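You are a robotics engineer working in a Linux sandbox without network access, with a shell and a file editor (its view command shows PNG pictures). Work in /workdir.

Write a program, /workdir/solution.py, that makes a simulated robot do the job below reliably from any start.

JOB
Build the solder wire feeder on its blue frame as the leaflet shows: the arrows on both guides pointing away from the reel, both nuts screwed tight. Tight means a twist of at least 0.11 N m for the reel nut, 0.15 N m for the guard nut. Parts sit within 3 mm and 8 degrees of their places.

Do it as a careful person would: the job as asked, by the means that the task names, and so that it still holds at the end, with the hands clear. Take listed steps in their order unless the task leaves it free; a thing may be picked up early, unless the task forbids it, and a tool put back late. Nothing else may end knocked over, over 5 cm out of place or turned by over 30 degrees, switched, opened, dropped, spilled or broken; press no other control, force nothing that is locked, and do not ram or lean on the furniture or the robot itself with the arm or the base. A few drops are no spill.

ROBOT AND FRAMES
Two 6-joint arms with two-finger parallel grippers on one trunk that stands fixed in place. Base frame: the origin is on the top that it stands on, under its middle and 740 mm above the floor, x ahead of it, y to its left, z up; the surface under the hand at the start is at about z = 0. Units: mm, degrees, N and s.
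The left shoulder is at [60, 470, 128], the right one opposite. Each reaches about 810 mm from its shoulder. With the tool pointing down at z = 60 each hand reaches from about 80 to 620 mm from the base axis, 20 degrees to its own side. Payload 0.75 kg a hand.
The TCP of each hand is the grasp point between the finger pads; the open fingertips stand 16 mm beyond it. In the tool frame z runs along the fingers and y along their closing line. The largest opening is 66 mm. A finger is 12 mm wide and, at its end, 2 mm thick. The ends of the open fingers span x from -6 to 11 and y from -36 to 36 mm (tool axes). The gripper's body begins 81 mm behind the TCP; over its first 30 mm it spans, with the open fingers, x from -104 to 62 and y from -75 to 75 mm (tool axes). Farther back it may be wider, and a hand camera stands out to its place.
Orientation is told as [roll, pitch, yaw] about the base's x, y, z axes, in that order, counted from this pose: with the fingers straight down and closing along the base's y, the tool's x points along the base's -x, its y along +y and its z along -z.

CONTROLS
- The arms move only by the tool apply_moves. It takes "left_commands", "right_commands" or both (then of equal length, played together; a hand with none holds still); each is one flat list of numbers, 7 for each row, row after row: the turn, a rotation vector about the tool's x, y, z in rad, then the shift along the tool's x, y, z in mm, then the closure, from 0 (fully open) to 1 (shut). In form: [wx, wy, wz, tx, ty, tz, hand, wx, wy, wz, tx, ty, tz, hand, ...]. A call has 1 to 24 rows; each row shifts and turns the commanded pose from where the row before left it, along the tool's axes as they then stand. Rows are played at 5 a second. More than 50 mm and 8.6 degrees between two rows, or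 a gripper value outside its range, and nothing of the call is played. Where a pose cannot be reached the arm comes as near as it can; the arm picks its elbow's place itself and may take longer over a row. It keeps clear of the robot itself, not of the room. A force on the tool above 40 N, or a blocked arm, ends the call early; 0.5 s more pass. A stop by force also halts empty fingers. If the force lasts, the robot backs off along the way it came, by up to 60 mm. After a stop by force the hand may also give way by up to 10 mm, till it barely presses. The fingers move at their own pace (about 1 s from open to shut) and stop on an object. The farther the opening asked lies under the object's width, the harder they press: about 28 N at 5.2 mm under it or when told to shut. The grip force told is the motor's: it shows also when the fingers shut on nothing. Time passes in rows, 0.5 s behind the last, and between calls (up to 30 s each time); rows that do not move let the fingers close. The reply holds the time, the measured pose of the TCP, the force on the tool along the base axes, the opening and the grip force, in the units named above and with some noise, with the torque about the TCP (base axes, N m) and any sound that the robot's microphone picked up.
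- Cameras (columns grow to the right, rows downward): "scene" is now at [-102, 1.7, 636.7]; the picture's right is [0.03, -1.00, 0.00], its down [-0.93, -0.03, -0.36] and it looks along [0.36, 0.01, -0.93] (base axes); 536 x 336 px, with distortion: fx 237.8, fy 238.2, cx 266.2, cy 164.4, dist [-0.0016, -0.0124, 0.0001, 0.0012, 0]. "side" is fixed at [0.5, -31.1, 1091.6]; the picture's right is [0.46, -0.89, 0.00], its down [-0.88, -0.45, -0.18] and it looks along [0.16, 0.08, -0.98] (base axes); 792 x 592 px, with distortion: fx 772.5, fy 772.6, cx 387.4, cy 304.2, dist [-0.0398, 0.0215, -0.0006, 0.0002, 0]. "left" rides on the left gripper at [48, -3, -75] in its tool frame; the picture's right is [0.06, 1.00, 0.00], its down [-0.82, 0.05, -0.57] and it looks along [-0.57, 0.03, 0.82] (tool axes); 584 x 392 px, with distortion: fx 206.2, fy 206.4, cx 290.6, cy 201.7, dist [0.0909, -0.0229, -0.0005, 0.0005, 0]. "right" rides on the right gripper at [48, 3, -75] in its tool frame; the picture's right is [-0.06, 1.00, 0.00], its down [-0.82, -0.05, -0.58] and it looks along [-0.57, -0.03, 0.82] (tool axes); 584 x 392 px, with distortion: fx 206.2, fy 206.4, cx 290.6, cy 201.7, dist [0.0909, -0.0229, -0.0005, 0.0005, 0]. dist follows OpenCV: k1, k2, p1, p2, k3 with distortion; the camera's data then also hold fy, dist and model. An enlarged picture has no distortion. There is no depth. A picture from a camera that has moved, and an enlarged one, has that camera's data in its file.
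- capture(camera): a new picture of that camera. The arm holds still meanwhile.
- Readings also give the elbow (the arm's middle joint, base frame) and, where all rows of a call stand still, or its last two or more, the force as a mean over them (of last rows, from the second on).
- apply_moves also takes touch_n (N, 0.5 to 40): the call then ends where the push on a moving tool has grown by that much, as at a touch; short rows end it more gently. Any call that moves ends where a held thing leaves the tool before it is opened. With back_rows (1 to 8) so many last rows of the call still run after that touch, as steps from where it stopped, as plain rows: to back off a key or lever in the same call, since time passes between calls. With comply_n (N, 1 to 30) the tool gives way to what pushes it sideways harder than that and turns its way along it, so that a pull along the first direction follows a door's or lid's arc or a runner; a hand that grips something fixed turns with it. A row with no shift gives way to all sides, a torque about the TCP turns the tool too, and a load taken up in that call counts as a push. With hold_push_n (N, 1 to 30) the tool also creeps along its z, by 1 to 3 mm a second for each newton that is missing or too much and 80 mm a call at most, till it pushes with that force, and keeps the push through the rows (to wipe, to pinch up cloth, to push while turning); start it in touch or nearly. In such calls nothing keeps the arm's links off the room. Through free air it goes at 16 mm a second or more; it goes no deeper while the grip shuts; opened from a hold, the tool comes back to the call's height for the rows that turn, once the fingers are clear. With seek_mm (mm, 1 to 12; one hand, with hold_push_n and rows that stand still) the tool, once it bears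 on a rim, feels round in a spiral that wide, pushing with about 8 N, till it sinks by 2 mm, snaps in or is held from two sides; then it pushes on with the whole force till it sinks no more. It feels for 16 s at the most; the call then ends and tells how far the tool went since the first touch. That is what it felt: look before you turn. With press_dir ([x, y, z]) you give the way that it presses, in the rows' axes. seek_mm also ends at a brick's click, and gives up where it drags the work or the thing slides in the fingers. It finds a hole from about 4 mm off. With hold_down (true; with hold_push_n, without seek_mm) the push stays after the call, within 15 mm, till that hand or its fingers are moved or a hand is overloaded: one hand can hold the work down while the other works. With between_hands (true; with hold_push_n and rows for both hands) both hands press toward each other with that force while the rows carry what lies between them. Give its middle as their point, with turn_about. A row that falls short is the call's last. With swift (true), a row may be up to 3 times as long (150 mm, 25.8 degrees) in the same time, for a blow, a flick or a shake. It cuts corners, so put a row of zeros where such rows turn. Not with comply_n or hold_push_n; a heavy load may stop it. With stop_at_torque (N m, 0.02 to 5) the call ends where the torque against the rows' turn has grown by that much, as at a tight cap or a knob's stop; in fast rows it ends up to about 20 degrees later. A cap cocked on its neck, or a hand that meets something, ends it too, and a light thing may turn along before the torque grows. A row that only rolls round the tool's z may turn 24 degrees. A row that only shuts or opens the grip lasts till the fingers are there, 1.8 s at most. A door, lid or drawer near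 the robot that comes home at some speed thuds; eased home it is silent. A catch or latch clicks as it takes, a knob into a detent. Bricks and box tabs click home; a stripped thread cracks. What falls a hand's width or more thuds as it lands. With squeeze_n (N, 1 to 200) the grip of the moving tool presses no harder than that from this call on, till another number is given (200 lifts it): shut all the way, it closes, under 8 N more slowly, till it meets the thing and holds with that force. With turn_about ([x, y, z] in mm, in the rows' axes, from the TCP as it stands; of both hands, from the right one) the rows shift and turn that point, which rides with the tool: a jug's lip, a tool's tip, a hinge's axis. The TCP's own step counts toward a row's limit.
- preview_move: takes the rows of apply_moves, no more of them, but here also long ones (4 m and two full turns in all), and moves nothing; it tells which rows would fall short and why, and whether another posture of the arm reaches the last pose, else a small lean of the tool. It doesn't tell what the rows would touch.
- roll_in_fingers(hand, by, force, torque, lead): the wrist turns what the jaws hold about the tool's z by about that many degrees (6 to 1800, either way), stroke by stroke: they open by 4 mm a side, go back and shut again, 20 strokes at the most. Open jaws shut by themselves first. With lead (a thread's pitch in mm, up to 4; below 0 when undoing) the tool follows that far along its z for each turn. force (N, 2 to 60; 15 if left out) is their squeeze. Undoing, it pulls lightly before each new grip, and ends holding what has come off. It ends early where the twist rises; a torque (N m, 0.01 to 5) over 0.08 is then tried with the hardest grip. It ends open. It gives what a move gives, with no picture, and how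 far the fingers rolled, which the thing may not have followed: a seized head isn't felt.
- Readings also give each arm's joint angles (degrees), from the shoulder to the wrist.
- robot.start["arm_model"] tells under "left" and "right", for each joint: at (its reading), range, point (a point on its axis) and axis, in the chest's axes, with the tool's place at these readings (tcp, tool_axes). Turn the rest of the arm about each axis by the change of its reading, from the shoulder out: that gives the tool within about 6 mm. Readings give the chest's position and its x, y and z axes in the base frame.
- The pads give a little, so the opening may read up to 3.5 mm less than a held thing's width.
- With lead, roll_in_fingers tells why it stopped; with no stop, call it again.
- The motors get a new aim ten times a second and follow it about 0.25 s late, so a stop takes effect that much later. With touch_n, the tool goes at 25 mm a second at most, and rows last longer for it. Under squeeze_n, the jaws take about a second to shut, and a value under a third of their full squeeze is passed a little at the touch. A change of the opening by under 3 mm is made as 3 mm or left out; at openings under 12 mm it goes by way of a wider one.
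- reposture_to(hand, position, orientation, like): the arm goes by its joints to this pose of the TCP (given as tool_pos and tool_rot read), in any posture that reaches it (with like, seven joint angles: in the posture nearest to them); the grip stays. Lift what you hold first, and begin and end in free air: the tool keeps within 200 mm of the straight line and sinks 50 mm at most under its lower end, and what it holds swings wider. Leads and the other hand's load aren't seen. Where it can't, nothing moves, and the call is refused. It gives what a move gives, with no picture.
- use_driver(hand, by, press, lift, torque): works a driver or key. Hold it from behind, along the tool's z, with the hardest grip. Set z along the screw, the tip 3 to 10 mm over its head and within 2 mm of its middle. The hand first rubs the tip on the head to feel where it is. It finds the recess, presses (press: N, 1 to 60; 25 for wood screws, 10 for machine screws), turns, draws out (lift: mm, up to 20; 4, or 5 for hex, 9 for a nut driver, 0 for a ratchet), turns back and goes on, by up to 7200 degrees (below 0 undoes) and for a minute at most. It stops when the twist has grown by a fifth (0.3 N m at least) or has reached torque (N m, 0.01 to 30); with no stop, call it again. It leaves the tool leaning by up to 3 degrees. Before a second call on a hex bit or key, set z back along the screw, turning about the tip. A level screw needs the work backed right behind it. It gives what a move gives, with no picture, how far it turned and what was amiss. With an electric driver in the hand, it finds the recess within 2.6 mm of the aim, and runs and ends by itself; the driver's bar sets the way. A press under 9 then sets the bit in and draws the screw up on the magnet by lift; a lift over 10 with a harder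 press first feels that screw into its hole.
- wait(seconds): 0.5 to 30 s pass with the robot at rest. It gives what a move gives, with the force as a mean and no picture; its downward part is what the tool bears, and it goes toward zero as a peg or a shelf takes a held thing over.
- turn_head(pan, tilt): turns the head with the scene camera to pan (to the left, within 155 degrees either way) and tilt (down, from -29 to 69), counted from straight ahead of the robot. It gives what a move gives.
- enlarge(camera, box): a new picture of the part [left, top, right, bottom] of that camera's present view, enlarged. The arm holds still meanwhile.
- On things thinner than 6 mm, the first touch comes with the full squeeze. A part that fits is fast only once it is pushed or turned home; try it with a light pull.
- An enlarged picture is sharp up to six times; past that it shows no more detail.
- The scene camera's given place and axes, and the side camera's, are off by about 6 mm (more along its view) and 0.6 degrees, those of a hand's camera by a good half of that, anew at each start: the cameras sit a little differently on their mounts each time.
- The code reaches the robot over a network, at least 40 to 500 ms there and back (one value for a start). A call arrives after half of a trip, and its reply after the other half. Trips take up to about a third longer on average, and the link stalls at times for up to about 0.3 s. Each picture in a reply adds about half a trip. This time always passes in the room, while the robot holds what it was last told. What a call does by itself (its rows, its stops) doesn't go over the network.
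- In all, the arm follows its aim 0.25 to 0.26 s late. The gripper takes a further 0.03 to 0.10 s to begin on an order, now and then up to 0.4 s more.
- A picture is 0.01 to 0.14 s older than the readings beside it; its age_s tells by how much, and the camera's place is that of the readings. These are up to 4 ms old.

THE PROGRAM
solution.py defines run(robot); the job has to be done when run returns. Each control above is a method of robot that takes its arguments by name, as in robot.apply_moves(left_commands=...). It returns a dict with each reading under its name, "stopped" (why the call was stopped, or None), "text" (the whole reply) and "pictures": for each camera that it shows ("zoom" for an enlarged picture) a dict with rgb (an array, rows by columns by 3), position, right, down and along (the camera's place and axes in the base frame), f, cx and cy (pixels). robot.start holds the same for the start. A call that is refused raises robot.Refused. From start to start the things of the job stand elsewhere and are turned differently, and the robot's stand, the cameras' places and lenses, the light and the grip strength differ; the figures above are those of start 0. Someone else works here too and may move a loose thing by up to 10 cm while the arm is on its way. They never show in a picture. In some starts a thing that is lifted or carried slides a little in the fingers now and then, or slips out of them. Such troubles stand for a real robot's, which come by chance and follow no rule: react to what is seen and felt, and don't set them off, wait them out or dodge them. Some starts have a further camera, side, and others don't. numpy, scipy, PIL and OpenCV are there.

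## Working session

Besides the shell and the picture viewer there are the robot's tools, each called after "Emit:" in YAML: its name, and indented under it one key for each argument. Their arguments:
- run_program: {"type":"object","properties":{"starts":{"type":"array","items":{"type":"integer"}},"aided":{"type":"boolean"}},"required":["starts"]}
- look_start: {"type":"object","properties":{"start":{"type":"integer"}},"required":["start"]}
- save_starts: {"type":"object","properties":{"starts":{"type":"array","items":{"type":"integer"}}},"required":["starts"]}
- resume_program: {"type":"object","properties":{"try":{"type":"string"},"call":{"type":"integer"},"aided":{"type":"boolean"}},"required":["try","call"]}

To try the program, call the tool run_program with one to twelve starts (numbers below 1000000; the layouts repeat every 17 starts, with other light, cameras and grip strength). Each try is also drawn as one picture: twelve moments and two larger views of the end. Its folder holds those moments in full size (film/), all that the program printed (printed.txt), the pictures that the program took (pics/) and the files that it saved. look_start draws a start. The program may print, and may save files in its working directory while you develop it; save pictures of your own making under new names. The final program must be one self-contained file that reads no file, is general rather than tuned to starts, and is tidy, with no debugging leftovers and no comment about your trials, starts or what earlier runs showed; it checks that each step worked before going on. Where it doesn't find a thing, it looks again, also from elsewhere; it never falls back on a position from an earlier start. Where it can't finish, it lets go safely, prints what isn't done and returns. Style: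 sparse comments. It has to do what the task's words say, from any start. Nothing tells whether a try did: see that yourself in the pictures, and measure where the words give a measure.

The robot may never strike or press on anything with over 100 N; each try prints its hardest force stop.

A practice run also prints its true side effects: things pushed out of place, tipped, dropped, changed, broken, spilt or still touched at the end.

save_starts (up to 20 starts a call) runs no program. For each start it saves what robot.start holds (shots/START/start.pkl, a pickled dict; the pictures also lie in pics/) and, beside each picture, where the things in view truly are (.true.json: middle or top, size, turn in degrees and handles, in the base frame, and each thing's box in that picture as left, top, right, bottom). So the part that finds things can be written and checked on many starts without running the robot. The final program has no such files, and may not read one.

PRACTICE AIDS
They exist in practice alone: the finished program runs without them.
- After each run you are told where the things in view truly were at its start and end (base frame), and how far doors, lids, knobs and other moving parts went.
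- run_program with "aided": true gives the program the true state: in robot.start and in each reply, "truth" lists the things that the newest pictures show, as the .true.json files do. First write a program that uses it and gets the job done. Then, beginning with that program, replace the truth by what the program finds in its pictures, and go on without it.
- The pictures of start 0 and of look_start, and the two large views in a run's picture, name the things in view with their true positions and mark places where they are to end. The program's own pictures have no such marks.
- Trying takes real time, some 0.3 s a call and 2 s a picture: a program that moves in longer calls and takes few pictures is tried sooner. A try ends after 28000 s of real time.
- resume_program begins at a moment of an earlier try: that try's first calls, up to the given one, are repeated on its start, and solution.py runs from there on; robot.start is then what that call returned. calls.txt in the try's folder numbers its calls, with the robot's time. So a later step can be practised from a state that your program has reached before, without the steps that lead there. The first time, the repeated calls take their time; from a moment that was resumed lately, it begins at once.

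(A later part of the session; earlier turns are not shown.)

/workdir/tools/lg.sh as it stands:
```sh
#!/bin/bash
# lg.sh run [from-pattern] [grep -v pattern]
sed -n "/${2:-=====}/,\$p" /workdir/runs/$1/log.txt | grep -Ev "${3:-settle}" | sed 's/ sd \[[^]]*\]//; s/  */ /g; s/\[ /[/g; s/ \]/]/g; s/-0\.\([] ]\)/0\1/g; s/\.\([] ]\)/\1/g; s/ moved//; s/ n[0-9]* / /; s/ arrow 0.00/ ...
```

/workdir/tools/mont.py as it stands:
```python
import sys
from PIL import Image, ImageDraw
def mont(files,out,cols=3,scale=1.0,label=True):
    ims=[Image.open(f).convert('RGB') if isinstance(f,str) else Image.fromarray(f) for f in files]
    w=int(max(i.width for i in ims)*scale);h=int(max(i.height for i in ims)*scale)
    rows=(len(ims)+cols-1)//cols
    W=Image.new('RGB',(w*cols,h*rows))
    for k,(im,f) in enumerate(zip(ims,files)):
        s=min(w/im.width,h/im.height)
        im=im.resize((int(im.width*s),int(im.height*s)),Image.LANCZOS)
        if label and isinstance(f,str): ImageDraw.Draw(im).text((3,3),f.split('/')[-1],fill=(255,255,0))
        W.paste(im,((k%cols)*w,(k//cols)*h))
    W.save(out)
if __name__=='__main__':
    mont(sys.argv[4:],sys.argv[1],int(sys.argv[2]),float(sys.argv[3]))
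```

Emit:
run_program:
  starts: [34,38,39,41,43,44,45,46,47,48,49,50]

```text
start 34: the program ran to its end; ended at 1027 s after 895 calls; force stops 0; side effects: none; picture: runs/027_start34/film.png
truly, at the start (base frame, mm): feeder frame middle [161.0, 27.0, 46.0], turned -93.0 degrees; cork brake disc middle [319.0, 338.0, 6.0], turned 90.0 degrees; wire reel middle [107.0, 189.0, 18.0], turned 138.0 degrees; pinch lever middle [212.0, 419.0, 13.0], turned 114.0 degrees; drive roller middle [306.0, 23.0, 8.0], turned -45.0 degrees; pinch roller middle [99.0, -141.0, 8.0], turned 74.0 degrees; inlet guide middle [7.0, 132.0, 14.0], turned 153.0 degrees; outlet guide middle [219.0, -159.0, 14.0], turned -83.0 degrees; roller guard middle [307.0, -246.0, 7.0], turned -170.0 degrees; reel nut middle [187.0, 243.0, 10.0], turned 171.0 degrees; guard nut middle [42.0, -161.0, 10.0], turned -105.0 degrees; leaflet middle [473.0, 64.0, 133.0], turned -89.0 degrees; terminal block middle [519.0, -298.0, 13.0], turned -95.0 degrees; terminal block middle [522.0, -371.0, 13.0], turned -85.0 degrees; terminal block middle [517.0, -439.0, 13.0], turned -91.0 degrees
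truly, at the end (base frame, mm): feeder frame middle [160.0, 26.0, 46.0], turned -93.0 degrees; cork brake disc middle [186.0, 91.0, 38.0], turned 147.0 degrees; wire reel middle [186.0, 91.0, 61.0], turned 165.0 degrees; pinch lever middle [189.0, -13.0, 45.0], turned -93.0 degrees; drive roller middle [147.0, -7.0, 50.0], turned -154.0 degrees; pinch roller middle [174.0, -8.0, 50.0], turned 26.0 degrees; inlet guide middle [163.0, 31.0, 46.0], turned -93.0 degrees; outlet guide middle [158.0, -53.0, 46.0], turned -93.0 degrees; roller guard middle [146.0, -11.0, 69.0], turned -93.0 degrees; reel nut middle [186.0, 91.0, 89.0], turned -131.0 degrees; guard nut middle [113.0, -5.0, 85.0], turned -145.0 degrees; corner bracket middle [468.0, 505.0, 22.0], turned -92.0 degrees; corner bracket middle [467.0, 558.0, 22.0], turned -89.0 degrees; spare bracket bin middle [490.0, 560.0, 35.0], turned -88.0 degrees; corner bracket middle [467.0, 610.0, 22.0], turned -93.0 degrees; corner bracket middle [513.0, 510.0, 22.0], turned -85.0 degrees
Trying again: the pinch lever is not where it was
The feeder is built.

start 38: the program ran to its end; ended at 1086 s after 836 calls; force stops 0; side effects: none; picture: runs/027_start38/film.png
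truly, at the start (base frame, mm): feeder frame middle [223.0, 63.0, 46.0], turned -88.0 degrees; cork brake disc middle [292.0, 291.0, 6.0], turned -116.0 degrees; wire reel middle [201.0, 222.0, 18.0], turned -24.0 degrees; pinch lever middle [373.0, 377.0, 13.0], turned 170.0 degrees; drive roller middle [356.0, -42.0, 8.0], turned -6.0 degrees; pinch roller middle [194.0, -189.0, 8.0], turned 84.0 degrees; inlet guide middle [269.0, 202.0, 14.0], turned -170.0 degrees; outlet guide middle [228.0, -116.0, 14.0], turned -12.0 degrees; roller guard middle [309.0, -196.0, 7.0], turned -80.0 degrees; reel nut middle [410.0, 177.0, 10.0], turned 13.0 degrees; guard nut middle [329.0, 24.0, 10.0], turned 139.0 degrees; leaflet middle [557.0, 106.0, 133.0], turned -93.0 degrees
truly, at the end (base frame, mm): feeder frame middle [222.0, 64.0, 46.0], turned -88.0 degrees; cork brake disc middle [241.0, 131.0, 38.0], turned -10.0 degrees; wire reel middle [241.0, 130.0, 61.0], turned 113.0 degrees; pinch lever middle [253.0, 27.0, 45.0], turned -88.0 degrees; drive roller middle [212.0, 29.0, 50.0], turned 92.0 degrees; pinch roller middle [238.0, 31.0, 50.0], turned 42.0 degrees; inlet guide middle [223.0, 69.0, 46.0], turned -88.0 degrees; outlet guide middle [227.0, -16.0, 46.0], turned -88.0 degrees; roller guard middle [211.0, 25.0, 69.0], turned -88.0 degrees; reel nut middle [241.0, 131.0, 89.0], turned -120.0 degrees; guard nut middle [178.0, 28.0, 85.0], turned 63.0 degrees
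The feeder is built.

start 39: the program ran to its end; ended at 1244 s after 1069 calls; force stops 0; side effects: none; picture: runs/027_start39/film.png
truly, at the start (base frame, mm): feeder frame middle [181.0, 89.0, 46.0], turned 57.0 degrees; cork brake disc middle [365.0, 52.0, 6.0], turned -67.0 degrees; wire reel middle [326.0, 262.0, 18.0], turned 31.0 degrees; pinch lever middle [128.0, 334.0, 13.0], turned 172.0 degrees; drive roller middle [285.0, -227.0, 8.0], turned 145.0 degrees; pinch roller middle [313.0, -76.0, 8.0], turned -6.0 degrees; inlet guide middle [325.0, 160.0, 14.0], turned -65.0 degrees; outlet guide middle [422.0, -241.0, 14.0], turned 12.0 degrees; roller guard middle [181.0, -194.0, 7.0], turned 118.0 degrees; reel nut middle [307.0, 409.0, 10.0], turned 88.0 degrees; guard nut middle [397.0, -103.0, 10.0], turned 36.0 degrees; leaflet middle [563.0, 29.0, 133.0], turned -93.0 degrees; terminal block middle [619.0, -298.0, 13.0], turned -95.0 degrees; corner bracket middle [568.0, 504.0, 22.0], turned -92.0 degrees
truly, at the end (base frame, mm): feeder frame middle [181.0, 90.0, 46.0], turned 57.0 degrees; cork brake disc middle [126.0, 46.0, 38.0], turned -100.0 degrees; wire reel middle [126.0, 46.0, 61.0], turned -47.0 degrees; pinch lever middle [176.0, 138.0, 45.0], turned 57.0 degrees; drive roller middle [209.0, 112.0, 50.0], turned -123.0 degrees; pinch roller middle [187.0, 126.0, 50.0], turned -9.0 degrees; inlet guide middle [176.0, 87.0, 46.0], turned 57.0 degrees; outlet guide middle [222.0, 157.0, 46.0], turned 56.0 degrees; roller guard middle [211.0, 115.0, 69.0], turned 57.0 degrees; reel nut middle [126.0, 46.0, 89.0], turned -4.0 degrees; guard nut middle [237.0, 94.0, 85.0], turned 114.0 degrees
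Trying again: the pinch lever is not where it was
The feeder is built.

start 41: the program ran to its end; ended at 1066 s after 941 calls; force stops 0; side effects: none; picture: runs/027_start41/film.png
truly, at the start (base frame, mm): feeder frame middle [280.0, -31.0, 46.0], turned 85.0 degrees; cork brake disc middle [78.0, 299.0, 6.0], turned 142.0 degrees; wire reel middle [91.0, 51.0, 18.0], turned 3.0 degrees; pinch lever middle [377.0, 320.0, 13.0], turned 59.0 degrees; drive roller middle [120.0, -172.0, 8.0], turned 111.0 degrees; pinch roller middle [139.0, -71.0, 8.0], turned -16.0 degrees; inlet guide middle [265.0, 129.0, 14.0], turned 104.0 degrees; outlet guide middle [292.0, -238.0, 14.0], turned -33.0 degrees; roller guard middle [362.0, -356.0, 7.0], turned -172.0 degrees; reel nut middle [178.0, 185.0, 10.0], turned 32.0 degrees; guard nut middle [197.0, -250.0, 10.0], turned 84.0 degrees; corner bracket middle [517.0, 458.0, 22.0], turned -89.0 degrees; corner bracket middle [517.0, 510.0, 22.0], turned -93.0 degrees; corner bracket middle [518.0, 404.0, 22.0], turned -92.0 degrees; spare bracket bin middle [540.0, 460.0, 35.0], turned -88.0 degrees; corner bracket middle [560.0, 462.0, 22.0], turned -85.0 degrees
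truly, at the end (base frame, mm): feeder frame middle [280.0, -32.0, 46.0], turned 85.0 degrees; cork brake disc middle [252.0, -95.0, 38.0], turned 158.0 degrees; wire reel middle [252.0, -95.0, 61.0], turned 10.0 degrees; pinch lever middle [253.0, 9.0, 45.0], turned 85.0 degrees; drive roller middle [295.0, 1.0, 50.0], turned 24.0 degrees; pinch roller middle [268.0, 4.0, 50.0], turned 39.0 degrees; inlet guide middle [278.0, -37.0, 46.0], turned 85.0 degrees; outlet guide middle [286.0, 47.0, 46.0], turned 85.0 degrees; roller guard middle [296.0, 5.0, 69.0], turned 85.0 degrees; reel nut middle [252.0, -95.0, 89.0], turned 20.0 degrees; guard nut middle [328.0, -2.0, 85.0], turned 63.0 degrees; corner bracket middle [517.0, 458.0, 22.0], turned -89.0 degrees; corner bracket middle [517.0, 510.0, 22.0], turned -93.0 degrees; corner bracket middle [518.0, 404.0, 22.0], turned -92.0 degrees; spare bracket bin middle [540.0, 460.0, 35.0], turned -88.0 degrees; corner bracket middle [560.0, 462.0, 22.0], turned -85.0 degrees
The feeder is built.

start 43: the program ran to its end; ended at 1118 s after 975 calls; force stops 0; side effects: none; picture: runs/027_start43/film.png
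truly, at the start (base frame, mm): feeder frame middle [172.0, -13.0, 46.0], turned 2.0 degrees; cork brake disc middle [375.0, -6.0, 6.0], turned -163.0 degrees; wire reel middle [298.0, 190.0, 18.0], turned -75.0 degrees; pinch lever middle [191.0, 131.0, 13.0], turned 105.0 degrees; drive roller middle [279.0, -330.0, 8.0], turned -47.0 degrees; pinch roller middle [343.0, -173.0, 8.0], turned 86.0 degrees; inlet guide middle [408.0, 87.0, 14.0], turned 149.0 degrees; outlet guide middle [59.0, -189.0, 14.0], turned 92.0 degrees; roller guard middle [257.0, -178.0, 7.0], turned -176.0 degrees; reel nut middle [207.0, 316.0, 10.0], turned -159.0 degrees; guard nut middle [226.0, -376.0, 10.0], turned -109.0 degrees; corner bracket middle [567.0, 458.0, 22.0], turned -89.0 degrees; corner bracket middle [567.0, 510.0, 22.0], turned -93.0 degrees; corner bracket middle [568.0, 405.0, 22.0], turned -92.0 degrees; spare bracket bin middle [590.0, 460.0, 35.0], turned -88.0 degrees; corner bracket middle [610.0, 462.0, 22.0], turned -85.0 degrees
truly, at the end (base frame, mm): feeder frame middle [171.0, -13.0, 46.0], turned 0.0 degrees; cork brake disc middle [105.0, 9.0, 38.0], turned -105.0 degrees; wire reel middle [105.0, 8.0, 61.0], turned -73.0 degrees; pinch lever middle [210.0, 18.0, 45.0], turned 1.0 degrees; drive roller middle [205.0, -25.0, 50.0], turned 0.0 degrees; pinch roller middle [206.0, 2.0, 50.0], turned 78.0 degrees; inlet guide middle [166.0, -11.0, 46.0], turned 1.0 degrees; outlet guide middle [251.0, -11.0, 46.0], turned 0.0 degrees; roller guard middle [209.0, -25.0, 69.0], turned 0.0 degrees; reel nut middle [105.0, 8.0, 89.0], turned 80.0 degrees; guard nut middle [205.0, -58.0, 85.0], turned -179.0 degrees; corner bracket middle [567.0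, 458.0, 22.0], turned -89.0 degrees; corner bracket middle [567.0, 510.0, 22.0], turned -93.0 degrees
Trying again: the pinch lever is not where it was
Trying again: the drive roller lies otherwise than was thought
Trying again: the drive roller lies otherwise than was thought
Trying again: the reel nut is not where it was
The feeder is built.

start 44: the program ran to its end; ended at 525 s after 387 calls; force stops 0; side effects: none; picture: runs/027_start44/film.png
truly, at the start (base frame, mm): feeder frame middle [193.0, 83.0, 46.0], turned 166.0 degrees; cork brake disc middle [378.0, 88.0, 6.0], turned 17.0 degrees; wire reel middle [389.0, 278.0, 18.0], turned 125.0 degrees; pinch lever middle [206.0, 428.0, 13.0], turned 102.0 degrees; drive roller middle [374.0, 192.0, 8.0], turned 4.0 degrees; pinch roller middle [328.0, -86.0, 8.0], turned 175.0 degrees; inlet guide middle [262.0, -93.0, 14.0], turned -75.0 degrees; outlet guide middle [197.0, -43.0, 14.0], turned -127.0 degrees; roller guard middle [323.0, -228.0, 7.0], turned -137.0 degrees; reel nut middle [224.0, 243.0, 10.0], turned -100.0 degrees; guard nut middle [404.0, 1.0, 10.0], turned -153.0 degrees; leaflet middle [565.0, 135.0, 133.0], turned -86.0 degrees; terminal block middle [619.0, -298.0, 13.0], turned -95.0 degrees; terminal block middle [622.0, -371.0, 13.0], turned -85.0 degrees
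truly, at the end (base frame, mm): feeder frame middle [193.0, 83.0, 46.0], turned 166.0 degrees; cork brake disc middle [378.0, 88.0, 6.0], turned 17.0 degrees; wire reel middle [389.0, 278.0, 18.0], turned 125.0 degrees; pinch lever middle [148.0, 63.0, 45.0], turned 165.0 degrees; drive roller middle [162.0, 102.0, 50.0], turned -74.0 degrees; pinch roller middle [156.0, 77.0, 50.0], turned -124.0 degrees; inlet guide middle [309.0, -74.0, 14.0], turned -150.0 degrees; outlet guide middle [197.0, -43.0, 14.0], turned -127.0 degrees; roller guard middle [323.0, -228.0, 7.0], turned -137.0 degrees; reel nut middle [224.0, 243.0, 10.0], turned -100.0 degrees; guard nut middle [404.0, 1.0, 10.0], turned -153.0 degrees
Trying again: the frame is not in sight
Trying again: the frame is not in sight
Trying again: the frame is not in sight
Trying again: the frame is not in sight
Stopped: the inlet guide could not be fitted
Not done: inlet guide, outlet guide, roller guard, guard nut, cork brake disc, wire reel, reel nut

start 45: the program ran to its end; ended at 1041 s after 871 calls; force stops 0; side effects: none; picture: runs/027_start45/film.png
truly, at the start (base frame, mm): feeder frame middle [199.0, 65.0, 46.0], turned -99.0 degrees; cork brake disc middle [367.0, 302.0, 6.0], turned 164.0 degrees; wire reel middle [133.0, 247.0, 18.0], turned 125.0 degrees; pinch lever middle [265.0, 389.0, 13.0], turned 47.0 degrees; drive roller middle [258.0, -158.0, 8.0], turned 148.0 degrees; pinch roller middle [250.0, -287.0, 8.0], turned 77.0 degrees; inlet guide middle [31.0, -235.0, 14.0], turned 45.0 degrees; outlet guide middle [205.0, -199.0, 14.0], turned 97.0 degrees; roller guard middle [391.0, -287.0, 7.0], turned 119.0 degrees; reel nut middle [340.0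, 214.0, 10.0], turned -158.0 degrees; guard nut middle [41.0, -162.0, 10.0], turned -81.0 degrees; leaflet middle [546.0, 16.0, 133.0], turned -79.0 degrees; terminal block middle [619.0, -398.0, 13.0], turned -95.0 degrees; terminal block middle [622.0, -471.0, 13.0], turned -85.0 degrees; terminal block middle [617.0, -539.0, 13.0], turned -91.0 degrees
truly, at the end (base frame, mm): feeder frame middle [199.0, 66.0, 46.0], turned -99.0 degrees; cork brake disc middle [230.0, 128.0, 38.0], turned -173.0 degrees; wire reel middle [230.0, 127.0, 61.0], turned -93.0 degrees; pinch lever middle [223.0, 24.0, 45.0], turned -99.0 degrees; drive roller middle [182.0, 34.0, 50.0], turned -99.0 degrees; pinch roller middle [208.0, 30.0, 50.0], turned 38.0 degrees; inlet guide middle [201.0, 70.0, 46.0], turned -98.0 degrees; outlet guide middle [189.0, -13.0, 46.0], turned -99.0 degrees; roller guard middle [181.0, 30.0, 69.0], turned -99.0 degrees; reel nut middle [230.0, 128.0, 89.0], turned -60.0 degrees; guard nut middle [149.0, 39.0, 85.0], turned -105.0 degrees
Trying again: the roller guard is not where it was
Trying again: the roller guard lies otherwise than was thought
The feeder is built.

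start 46: the program ran to its end; ended at 282 s after 151 calls; force stops 0; side effects: none; picture: runs/027_start46/film.png
truly, at the start (base frame, mm): feeder frame middle [233.0, 133.0, 46.0], turned -92.0 degrees; cork brake disc middle [305.0, 318.0, 6.0], turned 70.0 degrees; wire reel middle [267.0, -52.0, 18.0], turned -93.0 degrees; pinch lever middle [84.0, 118.0, 13.0], turned 62.0 degrees; drive roller middle [133.0, -113.0, 8.0], turned 52.0 degrees; pinch roller middle [326.0, 199.0, 8.0], turned -3.0 degrees; inlet guide middle [347.0, -177.0, 14.0], turned -66.0 degrees; outlet guide middle [394.0, -100.0, 14.0], turned 117.0 degrees; roller guard middle [388.0, -258.0, 7.0], turned -104.0 degrees; reel nut middle [207.0, 422.0, 10.0], turned 173.0 degrees; guard nut middle [221.0, -224.0, 10.0], turned -21.0 degrees; leaflet middle [554.0, 87.0, 133.0], turned -85.0 degrees; terminal block middle [617.0, -439.0, 13.0], turned -91.0 degrees; terminal block middle [622.0, -371.0, 13.0], turned -85.0 degrees; terminal block middle [619.0, -298.0, 13.0], turned -95.0 degrees
truly, at the end (base frame, mm): feeder frame middle [233.0, 133.0, 46.0], turned -92.0 degrees; cork brake disc middle [305.0, 318.0, 6.0], turned 70.0 degrees; wire reel middle [267.0, -52.0, 18.0], turned -93.0 degrees; pinch lever middle [252.0, 93.0, 56.0], turned -87.0 degrees; drive roller middle [133.0, -113.0, 8.0], turned 52.0 degrees; pinch roller middle [326.0, 199.0, 8.0], turned -3.0 degrees; inlet guide middle [347.0, -177.0, 14.0], turned -66.0 degrees; outlet guide middle [394.0, -100.0, 14.0], turned 117.0 degrees; roller guard middle [388.0, -258.0, 7.0], turned -104.0 degrees; reel nut middle [207.0, 422.0, 10.0], turned 173.0 degrees; guard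 nut middle [221.0, -224.0, 10.0], turned -21.0 degrees
Trying again: the pinch lever slipped out of the fingers
Trying again: the pinch lever is not where it was
Trying again: the pinch lever lies otherwise than was thought
Trying again: the pinch lever lies otherwise than was thought
Stopped: the pinch lever could not be fitted
Not done: pinch lever, pinch roller, drive roller, inlet guide, outlet guide, roller guard, guard nut, cork brake disc, wire reel, reel nut

start 47: the program ran to its end; ended at 1044 s after 903 calls; force stops 0; side effects: none; picture: runs/027_start47/film.png
truly, at the start (base frame, mm): feeder frame middle [200.0, 79.0, 46.0], turned -1.0 degrees; cork brake disc middle [194.0, 342.0, 6.0], turned 149.0 degrees; wire reel middle [288.0, 339.0, 18.0], turned -62.0 degrees; pinch lever middle [358.0, 499.0, 13.0], turned 138.0 degrees; drive roller middle [203.0, -195.0, 8.0], turned -44.0 degrees; pinch roller middle [189.0, -126.0, 8.0], turned 109.0 degrees; inlet guide middle [56.0, -299.0, 14.0], turned -133.0 degrees; outlet guide middle [55.0, -98.0, 14.0], turned 48.0 degrees; roller guard middle [287.0, -83.0, 7.0], turned -118.0 degrees; reel nut middle [241.0, 184.0, 10.0], turned -88.0 degrees; guard nut middle [197.0, -273.0, 10.0], turned 6.0 degrees; terminal block middle [569.0, -298.0, 13.0], turned -95.0 degrees; leaflet middle [508.0, 198.0, 133.0], turned -92.0 degrees; terminal block middle [572.0, -371.0, 13.0], turned -85.0 degrees; terminal block middle [567.0, -439.0, 13.0], turned -91.0 degrees
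truly, at the end (base frame, mm): feeder frame middle [200.0, 78.0, 46.0], turned -2.0 degrees; cork brake disc middle [134.0, 102.0, 38.0], turned -76.0 degrees; wire reel middle [135.0, 102.0, 61.0], turned 177.0 degrees; pinch lever middle [239.0, 107.0, 45.0], turned -2.0 degrees; drive roller middle [233.0, 66.0, 50.0], turned -62.0 degrees; pinch roller middle [234.0, 92.0, 50.0], turned -178.0 degrees; inlet guide middle [195.0, 80.0, 46.0], turned -2.0 degrees; outlet guide middle [279.0, 77.0, 46.0], turned -2.0 degrees; roller guard middle [237.0, 65.0, 69.0], turned -2.0 degrees; reel nut middle [134.0, 102.0, 89.0], turned 179.0 degrees; guard nut middle [232.0, 32.0, 85.0], turned -94.0 degrees; corner bracket middle [518.0, 504.0, 22.0], turned -92.0 degrees; corner bracket middle [517.0, 558.0, 22.0], turned -89.0 degrees; corner bracket middle [517.0, 610.0, 22.0], turned -93.0 degrees; spare bracket bin middle [540.0, 560.0, 35.0], turned -88.0 degrees; terminal block middle [567.0, -439.0, 13.0], turned -91.0 degrees
Trying again: the pinch lever slipped out of the fingers
The feeder is built.

start 48: the program ran to its end; ended at 1205 s after 850 calls; force stops 0; side effects: none; picture: runs/027_start48/film.png
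truly, at the start (base frame, mm): feeder frame middle [181.0, -33.0, 46.0], turned -171.0 degrees; cork brake disc middle [312.0, 277.0, 6.0], turned 151.0 degrees; wire reel middle [376.0, 65.0, 18.0], turned 56.0 degrees; pinch lever middle [59.0, 274.0, 13.0], turned -82.0 degrees; drive roller middle [246.0, -166.0, 8.0], turned -87.0 degrees; pinch roller middle [266.0, -282.0, 8.0], turned -89.0 degrees; inlet guide middle [296.0, 171.0, 14.0], turned -145.0 degrees; outlet guide middle [216.0, -242.0, 14.0], turned 113.0 degrees; roller guard middle [79.0, -310.0, 7.0], turned -137.0 degrees; reel nut middle [378.0, 200.0, 10.0], turned 169.0 degrees; guard nut middle [278.0, -382.0, 10.0], turned 109.0 degrees; corner bracket middle [567.0, 458.0, 22.0], turned -89.0 degrees; corner bracket middle [567.0, 510.0, 22.0], turned -93.0 degrees; corner bracket middle [568.0, 404.0, 22.0], turned -92.0 degrees; spare bracket bin middle [590.0, 460.0, 35.0], turned -88.0 degrees; corner bracket middle [610.0, 462.0, 22.0], turned -85.0 degrees
truly, at the end (base frame, mm): feeder frame middle [183.0, -24.0, 46.0], turned -166.0 degrees; cork brake disc middle [252.0, -28.0, 38.0], turned 166.0 degrees; wire reel middle [252.0, -29.0, 61.0], turned 116.0 degrees; pinch lever middle [154.0, -63.0, 45.0], turned -165.0 degrees; drive roller middle [147.0, -21.0, 50.0], turned -45.0 degrees; pinch roller middle [153.0, -47.0, 50.0], turned -120.0 degrees; inlet guide middle [188.0, -25.0, 46.0], turned -165.0 degrees; outlet guide middle [106.0, -46.0, 46.0], turned -165.0 degrees; roller guard middle [143.0, -22.0, 69.0], turned -166.0 degrees; reel nut middle [252.0, -29.0, 89.0], turned -147.0 degrees; guard nut middle [139.0, 11.0, 85.0], turned 164.0 degrees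; corner bracket middle [567.0, 458.0, 22.0], turned -89.0 degrees; corner bracket middle [567.0, 510.0, 22.0], turned -93.0 degrees
The feeder is built.

start 49: the program ran to its end; ended at 1260 s after 1011 calls; force stops 0; side effects: none; picture: runs/027_start49/film.png
truly, at the start (base frame, mm): feeder frame middle [203.0, -74.0, 46.0], turned -175.0 degrees; cork brake disc middle [228.0, 262.0, 6.0], turned -124.0 degrees; wire reel middle [344.0, 62.0, 18.0], turned 45.0 degrees; pinch lever middle [83.0, 134.0, 13.0], turned 87.0 degrees; drive roller middle [203.0, 135.0, 8.0], turned 55.0 degrees; pinch roller middle [319.0, -333.0, 8.0], turned -165.0 degrees; inlet guide middle [180.0, -254.0, 14.0], turned 166.0 degrees; outlet guide middle [363.0, -193.0, 14.0], turned 179.0 degrees; roller guard middle [274.0, -415.0, 7.0], turned 74.0 degrees; reel nut middle [134.0, 224.0, 10.0], turned 92.0 degrees; guard nut middle [265.0, -232.0, 10.0], turned 90.0 degrees; corner bracket middle [517.0, 458.0, 22.0], turned -89.0 degrees; corner bracket middle [517.0, 510.0, 22.0], turned -93.0 degrees; corner bracket middle [518.0, 404.0, 22.0], turned -92.0 degrees; spare bracket bin middle [540.0, 460.0, 35.0], turned -88.0 degrees; corner bracket middle [560.0, 462.0, 22.0], turned -85.0 degrees
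truly, at the end (base frame, mm): feeder frame middle [203.0, -75.0, 46.0], turned -176.0 degrees; cork brake disc middle [270.0, -91.0, 38.0], turned -150.0 degrees; wire reel middle [270.0, -91.0, 61.0], turned -40.0 degrees; pinch lever middle [167.0, -108.0, 45.0], turned -175.0 degrees; drive roller middle [168.0, -66.0, 50.0], turned 66.0 degrees; pinch roller middle [170.0, -93.0, 50.0], turned -145.0 degrees; inlet guide middle [208.0, -76.0, 46.0], turned -176.0 degrees; outlet guide middle [123.0, -82.0, 46.0], turned -176.0 degrees; roller guard middle [164.0, -66.0, 69.0], turned -176.0 degrees; reel nut middle [270.0, -92.0, 89.0], turned 156.0 degrees; guard nut middle [165.0, -32.0, 85.0], turned 143.0 degrees; corner bracket middle [517.0, 458.0, 22.0], turned -89.0 degrees; corner bracket middle [517.0, 510.0, 22.0], turned -93.0 degrees; corner bracket middle [518.0, 404.0, 22.0], turned -92.0 degrees; spare bracket bin middle [540.0, 460.0, 35.0], turned -88.0 degrees; corner bracket middle [560.0, 462.0, 22.0], turned -85.0 degrees
Trying again: the pinch lever is not where it was
The feeder is built.

start 50: the program ran to its end; ended at 1148 s after 937 calls; force stops 0; side effects: none; picture: runs/027_start50/film.png
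truly, at the start (base frame, mm): feeder frame middle [174.0, 138.0, 46.0], turned -159.0 degrees; cork brake disc middle [144.0, 2.0, 6.0], turned 144.0 degrees; wire reel middle [246.0, 354.0, 18.0], turned 72.0 degrees; pinch lever middle [300.0, 467.0, 13.0], turned -38.0 degrees; drive roller middle [302.0, 12.0, 8.0], turned 22.0 degrees; pinch roller middle [380.0, 173.0, 8.0], turned -14.0 degrees; inlet guide middle [207.0, -112.0, 14.0], turned -179.0 degrees; outlet guide middle [363.0, -43.0, 14.0], turned -143.0 degrees; roller guard middle [387.0, -168.0, 7.0], turned 170.0 degrees; reel nut middle [254.0, 270.0, 10.0], turned -112.0 degrees; guard nut middle [152.0, -218.0, 10.0], turned 85.0 degrees; leaflet middle [579.0, 28.0, 133.0], turned -91.0 degrees; terminal block middle [619.0, -298.0, 13.0], turned -95.0 degrees
truly, at the end (base frame, mm): feeder frame middle [174.0, 139.0, 46.0], turned -160.0 degrees; cork brake disc middle [244.0, 142.0, 38.0], turned 164.0 degrees; wire reel middle [243.0, 141.0, 61.0], turned 123.0 degrees; pinch lever middle [149.0, 97.0, 45.0], turned -160.0 degrees; drive roller middle [138.0, 138.0, 50.0], turned 20.0 degrees; pinch roller middle [147.0, 113.0, 50.0], turned 6.0 degrees; inlet guide middle [179.0, 139.0, 46.0], turned -159.0 degrees; outlet guide middle [100.0, 110.0, 46.0], turned -159.0 degrees; roller guard middle [134.0, 137.0, 69.0], turned -160.0 degrees; reel nut middle [244.0, 141.0, 89.0], turned -62.0 degrees; guard nut middle [126.0, 169.0, 85.0], turned -129.0 degrees
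The feeder is built.
```

```bash
cd /workdir; ls -ld --time-style=full-iso runs/027_*/film | awk '{print substr($7,1,5)}' | tr '\n' ' '; echo; for s in 34 38 39 41 43 45 47 48 49 50; do grep -E "undo|extra" runs/027_start$s/log.txt | awk -v s=$s '/extra/{for(i=1;i<=NF;i++) if($i=="Tz") printf "x%s ", $(i+1)} /undo/{gsub(/.*nut \[/,""); gsub(/\].*/,""); n=split($0,a," "); m=0; c=0; for(i=2;i<=n;i++){if(a[i]<m)m=a[i]; if(a[i]<-13)c++}; printf "[peak %d, %d deg] ", m, 3*c} END{print s}'; done
```

```text
16:28 16:29 16:34 16:28 16:31 15:58 16:30 15:48 16:28 16:33 16:35 16:31 
x0.29 [peak -42, 36 deg] x0.29 x0.59 [peak -27, 21 deg] x0.62 34
x0.21 [peak -33, 45 deg] x0.38 x0.43 [peak -31, 27 deg] x0.56 38
x0.11 [peak -36, 48 deg] x0.27 x0.25 [peak -25, 18 deg] x0.57 39
x0.24 [peak -39, 36 deg] x0.14 x0.47 [peak -29, 24 deg] x0.45 41
x0.34 [peak -35, 51 deg] x0.18 x0.4 x0.47 [peak -32, 24 deg] x0.55 43
x0.14 [peak -38, 60 deg] x0.18 x0.22 [peak -28, 18 deg] x0.43 45
x0.54 [peak -45, 51 deg] x0.53 x0.69 [peak -29, 24 deg] x0.66 47
x0.5 [peak -41, 48 deg] x0.47 x0.3 [peak -29, 24 deg] x0.5 48
x0.23 [peak -32, 27 deg] x0.21 x0.39 [peak -27, 24 deg] x0.23 49
x0.42 [peak -38, 51 deg] x0.51 x0.42 [peak -24, 18 deg] x0.6 50
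```

```bash
cd /workdir && W=150 tools/lg.sh 027_start44 "===== inlet" "settle|centre|sink" | head -40; echo; W=170 tools/lg.sh 027_start46 "===== pinch lever" "settle|centre|sink" | head -50; ls runs/027_start46/v*| sed 's/.*\///' | tail -22 | tr '\n' ' '
```

```text
[208 284] ===== inlet guide
[210 291] parked left jump [2 1.2 -1.9 -2.8 4.7 -2.7] drift [-0.3 0.5 -0.6] bias [-0.1 -0.2 -0.6 0.2 0 0.1]
[221 292] unseen []
[223 292] plan right g1 cost 21.8 q6 [-40, 90] 
[225 308] spot [(1.36, array([1., -5., 0]))]
[227 310] refine 0.79 [0.2 0.5 2.5 0 -0.1 0] z 2.3 arrow 0.20
[229 312] refine 0.76 [0 0.1 -0.5 0.1 0 0] z 1.8 arrow 0.20
[232 317] gripped gap 29.4 of 30, [0.9 3 4.2]
[234 318] held 0.62 [1 0.3 -0.3 0 0.3 0.2] gap 29.4
[236 322] held 0.75 [-0.1 0 0.1 0 0.1 0] gap 29.4
[237 322] frame 0.47/0.37 [0.3 3.9 0.2 -0.2 0 -1.3]
[239 326] held 0.79 [0 0 0 0 0 -0.1] gap 29.4
[240 326] frame 0.51/0.33 [-0.5 -0.1 0.2 -0.2 -0.1 -0.2]
[242 329] held 0.81 [0 0 0 0 0 0] gap 29.4
[243 329] frame 0.48/0.25 [0 0.2 -0.1 -0.1 0 0]
[243 329] TROUBLE the frame is not in sight
[246 336] held 0.64 [-0.2 0 0.2 -0.1 0.1 0] gap 29.4
[249 342] put down [-0.2 -0.6 0.9 -0.1 0.1 0.1] [0.9 -1.7 10.3]
[251 344] released z 29.7 F [-1.1 -1.4 -0.7]
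[254 350] parked right jump [0.9 -0.8 -1.4 -0.9 3.4 -0.6] drift [0 0.7 0.2] bias [-0.2 -0.3 -0.4 0.1 -0.2 -0.2]
[265 352] unseen []
[267 352] plan right g1 cost 18.4 q6 [29, 91] 
[269 368] spot [(1.38, array([-0., 0., 2]))]
[271 370] refine 0.82 [-0.3 0 0.4 -0.1 0.1 0.4] z 2.0 arrow 0.20
[273 372] refine 0.75 [0 0.3 0 0 0 0] z 2.0 arrow 0.20
[276 377] gripped gap 29.1 of 30, [-1.7 -3.3 1.4]
[278 378] held 0.69 [-2.4 0.2 -0.4 0.1 -0.1 0.2] gap 29.1
[280 381] held 0.76 [0.1 0 -0.4 0 -0.1 0.1] gap 29.1
[281 381] frame 0.49/0.40 [0.4 0 0 -0.2 0 0.2]
[283 385] held 0.79 [0 0 0 0 -0.1 0] gap 29.1
[284 385] frame 0.49/0.34 [-0.5 0 0 -0.4 -0.1 -0.1]
[286 388] held 0.81 [0 0 -0.1 -0.1 0 0] gap 29.1
[287 388] frame 0.47/0.25 [0 0.1 0.2 0.1 0 -0.1]
[287 388] TROUBLE the frame is not in sight
[290 395] held 0.65 [-0.2 0 0.3 0.1 0.2 0] gap 29.1
[293 400] put down [-0.1 -0.4 0.9 0.1 0.2 0.2] [-0.8 -0.7 9.8]
[295 402] released z 28.4 F [2.7 3.5 0.2]
[298 409] parked right jump [2.1 -1.4 -1.3 -1.1 3.8 -0.7] drift [0.1 0.7 0] bias [-0.4 -0.4 -0.4 0 0 -0.4]
[309 410] unseen []
[311 410] plan right g1 cost 18.4 q6 [29, 91] 

[57 108] ===== pinch lever
[59 115] parked right jump [1.8 0.2 0 1 0.4 -1.1] drift [-0.6 -0.3 0.6] bias [0.4 -0.2 -0.5 0.1 -0.1 0.3]
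[70 116] unseen []
[72 116] plan left g0 cost 10.7 q6 [149, -28] 
[74 143] spot [(1.08, array([1., -3., -4]))]
[76 146] refine 0.50 [1.1 0 0.9 -0.5 -0.1 -0.1] z -3.3
[79 149] refine 0.52 [-0.1 0.2 0.1 0.1 -0.2 -0.2] z -3.1
[82 154] gripped gap 39.5 of 40.5, [-0.7 0.3 3.7]
[84 155] held 0.48 [0.8 0 -1.9 1.2 0.4 0.1] gap 39.5
[85 163] STOP stopped in row 22 (left hand): the held thing left the tool; the commanded pose is now the measured one [2.2 -4.4 9.3 0.7 1.1 -0.2]
[85 163] LOST [252 99 149] 0.0
[85 163] TROUBLE the pinch lever slipped out of the fingers
[87 168] parked left jump [-1.3 -3.3 0.1 -3.5 4.2 -0.7] drift [-0.8 -0.8 -0.2] bias [1.1 -0.1 -0.7 -0.9 0 0.8]
[98 170] unseen ['pinch lever']
[100 170] plan left g0 cost 11.1 q6 [150, -28] 
[102 190] spot []
[102 190] TROUBLE the pinch lever is not where it was
[104 196] parked left jump [1.6 0 -1.4 -1.8 3.9 0] drift [-0.8 -0.8 -0.3] bias [0.1 0 -0.6 -0.2 0.1 0]
[115 197] unseen ['pinch lever']
[118 219] frame 0.56/0.46 [-4.8 1.2 -0.1 -0.1 0 0.2]
[118 219] check pinch lever 0.13 [-0.9 0 2.3 -0.9 -2.1 -0.9]
[121 223] frame 0.58/0.53 [-0.6 0 0.5 -0.1 -0.1 0.1]
[121 223] check pinch lever 0.09 [-0.1 0.2 2 -0.8 7 1.8]
[124 228] frame 0.56/0.47 [0.7 -0.2 -0.1 0.4 0.3 -0.1]
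[124 228] check pinch lever 0.13 [-0.3 -0.7 2.2 1.3 -2.5 -0.8]
[126 232] spot []
[128 233] spot [(0.87, array([158., -9., 23]))]
[130 233] plan left g4 cost 63.1 q6 [-19, 3] to [51 210]
[132 242] spot [(0.76, array([-11., -3., 28]))]
[132 242] TROUBLE the pinch lever lies otherwise than was thought
[134 248] parked left jump [0.9 2.3 -4.1 -2.1 4 -1.4] drift [-0.6 -1 -0.4] bias [-0.7 -0.5 -0.9 0 0.3 -0.5]
[145 250] unseen ['pinch lever']
[147 250] plan left g13 cost 88.5 q6 [51, 22] to [46 180]
[149 276] spot [(0.87, array([1., 3., 28]))]
[149 276] TROUBLE the pinch lever lies otherwise than was thought
[151 281] parked left jump [1.1 1.7 -2.1 -2 3.8 0.1] drift [-0.6 -1 -0.4] bias [-0.5 -0.1 -0.8 0.1 0.1 -0.5]
v051_frame.jpg v054_frame.jpg v057_frame.jpg v070_survey.jpg v074_spot.jpg v076_refine.jpg v079_refine.jpg v084_held.jpg v098_survey.jpg v102_spot.jpg v115_survey.jpg v118_check.jpg v118_frame.jpg v121_check.jpg v121_frame.jpg v124_check.jpg v124_frame.jpg v126_spot.jpg v128_spot.jpg v132_spot.jpg v145_survey.jpg v149_spot.jpg 
```

```bash
cd /workdir && r=runs/027_start44; python3 tools/mont.py /tmp/m.png 1 0.9 $r/v237_frame.jpg $r/v243_frame.jpg; r=runs/027_start46; python3 tools/mont.py /tmp/m2.png 2 0.9 $r/v084_held.jpg $r/v118_check.jpg $r/v128_spot.jpg $r/v149_spot.jpg
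```

```text
(no output)
```

View /tmp/m.png

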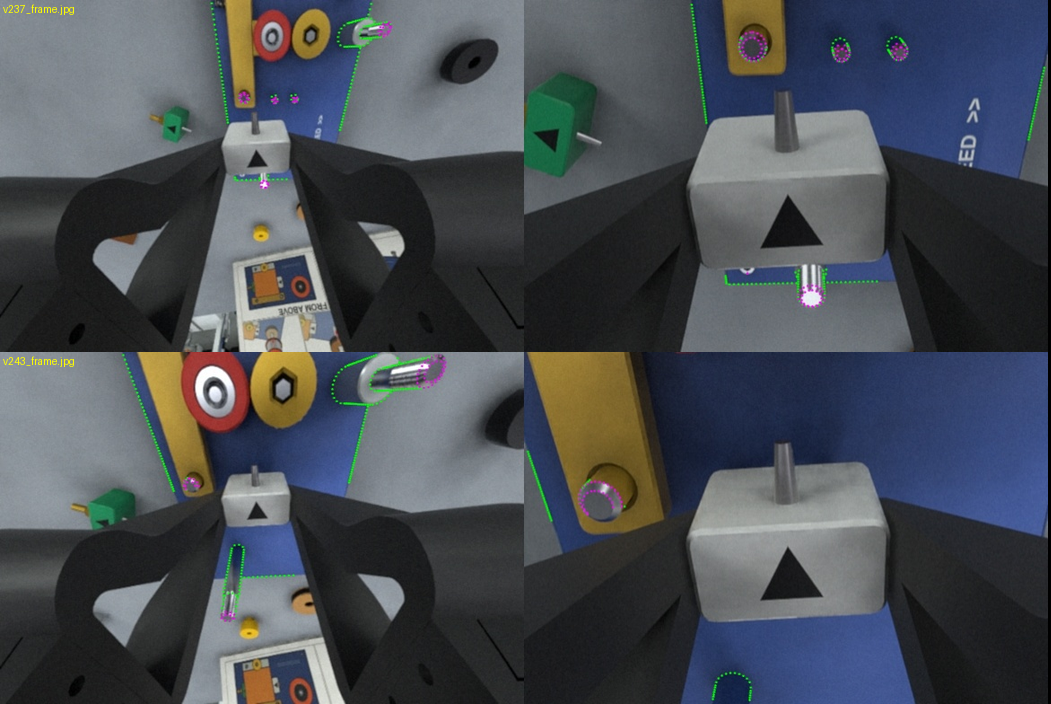

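View /tmp/m2.png

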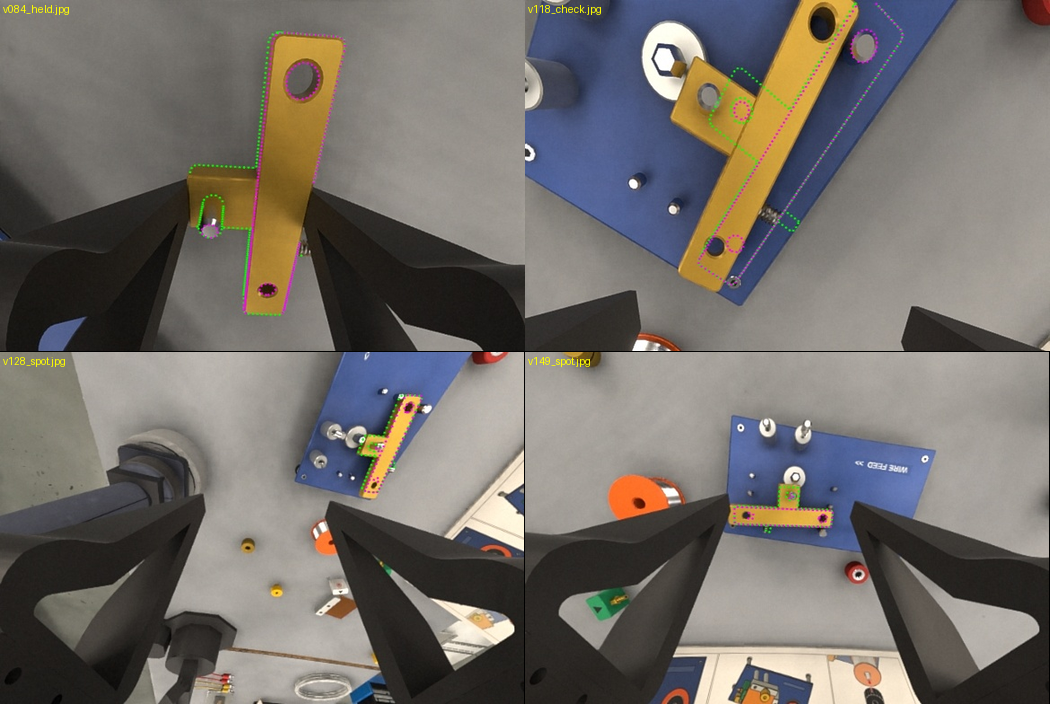

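```bash
cd /workdir && cp -r src src_bak3; grep -E "LOST|slipped|has slid|has turned" runs/0[12]*/log.txt | sed 's/runs.//; s/.log.txt//; s/  */ /g' | grep -E "TROUBLE|LOST" | cut -c1-110; echo; for s in 34 38 39 41 43 45 47 48 49 50; do awk -v s=$s '/=====/{p=$0; sub(/.*===== /,"",p)} /held/{l=$0; sub(/.*moved \[/,"",l); sub(/\].*/,"",l); n=split(l,a," "); if (a[1]^2+a[3]^2>9 || a[5]^2>25) print s, p, $0}' runs/027_start$s/log.txt; done | sed 's/ sd .*//; s/  */ /g' | head -30; W=150 tools/lg.sh 027_start47 "===== pinch lever" "settle|centre|sink" | sed -n 4,20p
```

```text
017_start0:[ 81 123] LOST [286. 214. 146.] 0.0
017_start0:[ 81 123] TROUBLE the pinch lever slipped out of the fingers
022_start12:[185 218] LOST [160. -48. 62.] 0.0
022_start12:[185 218] TROUBLE the drive roller slipped out of the fingers
023_start0:[338 377] LOST [242. 19. 149.] 0.0
023_start0:[338 377] TROUBLE the drive roller slipped out of the fingers
023_start12:[426 470] LOST [ 354. -239. 150.] 0.0
023_start12:[426 470] TROUBLE the roller guard slipped out of the fingers
027_start46:[ 85 163] LOST [252. 99. 149.] 0.0
027_start46:[ 85 163] TROUBLE the pinch lever slipped out of the fingers
027_start47:[ 84 134] LOST [377. 321. 57.] 0.0
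027_start47:[ 84 134] TROUBLE the pinch lever slipped out of the fingers

34 outlet guide [353 408] held 0.59 moved [ 0.5 0.1 4.2 -0.7 -0.1 -0.1]
43 inlet guide [331 399] held 0.82 moved [-0. -0. 3.3 -0.3 4.5 -0.4]
45 pinch lever [ 85 143] held 0.59 moved [ 0.3 0.3 5.1 -2.3 4.6 0.1]
45 inlet guide [235 301] held 0.78 moved [ 0.1 -0. 8.2 0.2 0.1 -0.2]
45 cork brake disc [615 742] held 0.74 moved [-0. 0. 3.3 0.1 2.4 0. ]
47 pinch lever [ 84 134] STOP stopped in row 10 (left hand): the held thing left the tool; the commanded pose is now the measured one [-121.5 217. 119. -2.2 3.2 -77. ]
47 pinch lever [110 166] held 0.43 moved [ 0.1 1.4 3.8 -3.3 3.1 -0.3]
47 pinch lever [112 172] held 0.55 moved [ 0.4 -1.3 -5. 0.1 -2.3 0.6]
47 pinch lever [115 175] held 0.59 moved [-0. -0. 3.6 0.5 2.8 -0.3]
[72 99] plan left g0 cost 8.0 q6 [134, 64] 
[74 121] spot [(1.05, array([-16., -2., -3]))]
[76 122] refine 0.56 [-0.5 0.1 2.4 0.3 -0.1 0.1] z -0.9
[78 124] refine 0.51 [0 -0.2 0.4 0.3 -0.1 -0.1] z -0.6
[81 128] gripped gap 39.7 of 40.5, [-1.1 -0.2 3]
[83 129] held 0.45 [0 -0.1 -1.4 2.9 0.3 0] gap 39.7
[84 134] STOP stopped in row 10 (left hand): the held thing left the tool; the commanded pose is now the measured one [-121.5 217 119 -2.2 3.2 -77]
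[84 134] LOST [377 321 57] 0.0
[84 134] TROUBLE the pinch lever slipped out of the fingers
[86 138] parked left jump [0.7 -1.2 0.4 2.2 2.1 2.6] drift [-0.3 -1 -0.5] bias [0.3 0.4 -0.7 -0.3 0.3 0]
[97 139] survey pinch lever 1.07 [383 370 0] 92
[97 139] unseen []
[99 139] plan left g0 cost 19.1 q6 [111, 64] 
[101 158] spot [(1.0, array([-16., -2., -3]))]
[103 160] refine 0.49 [-0.1 -1 2 -0.2 -0.1 0.1] z -0.8
[105 162] refine 0.47 [0.3 0.1 -0.3 -0.1 -0.3 -0.2] z -1.1
[108 165] gripped gap 39.4 of 40.5, [-0.9 1.6 2.8]
```

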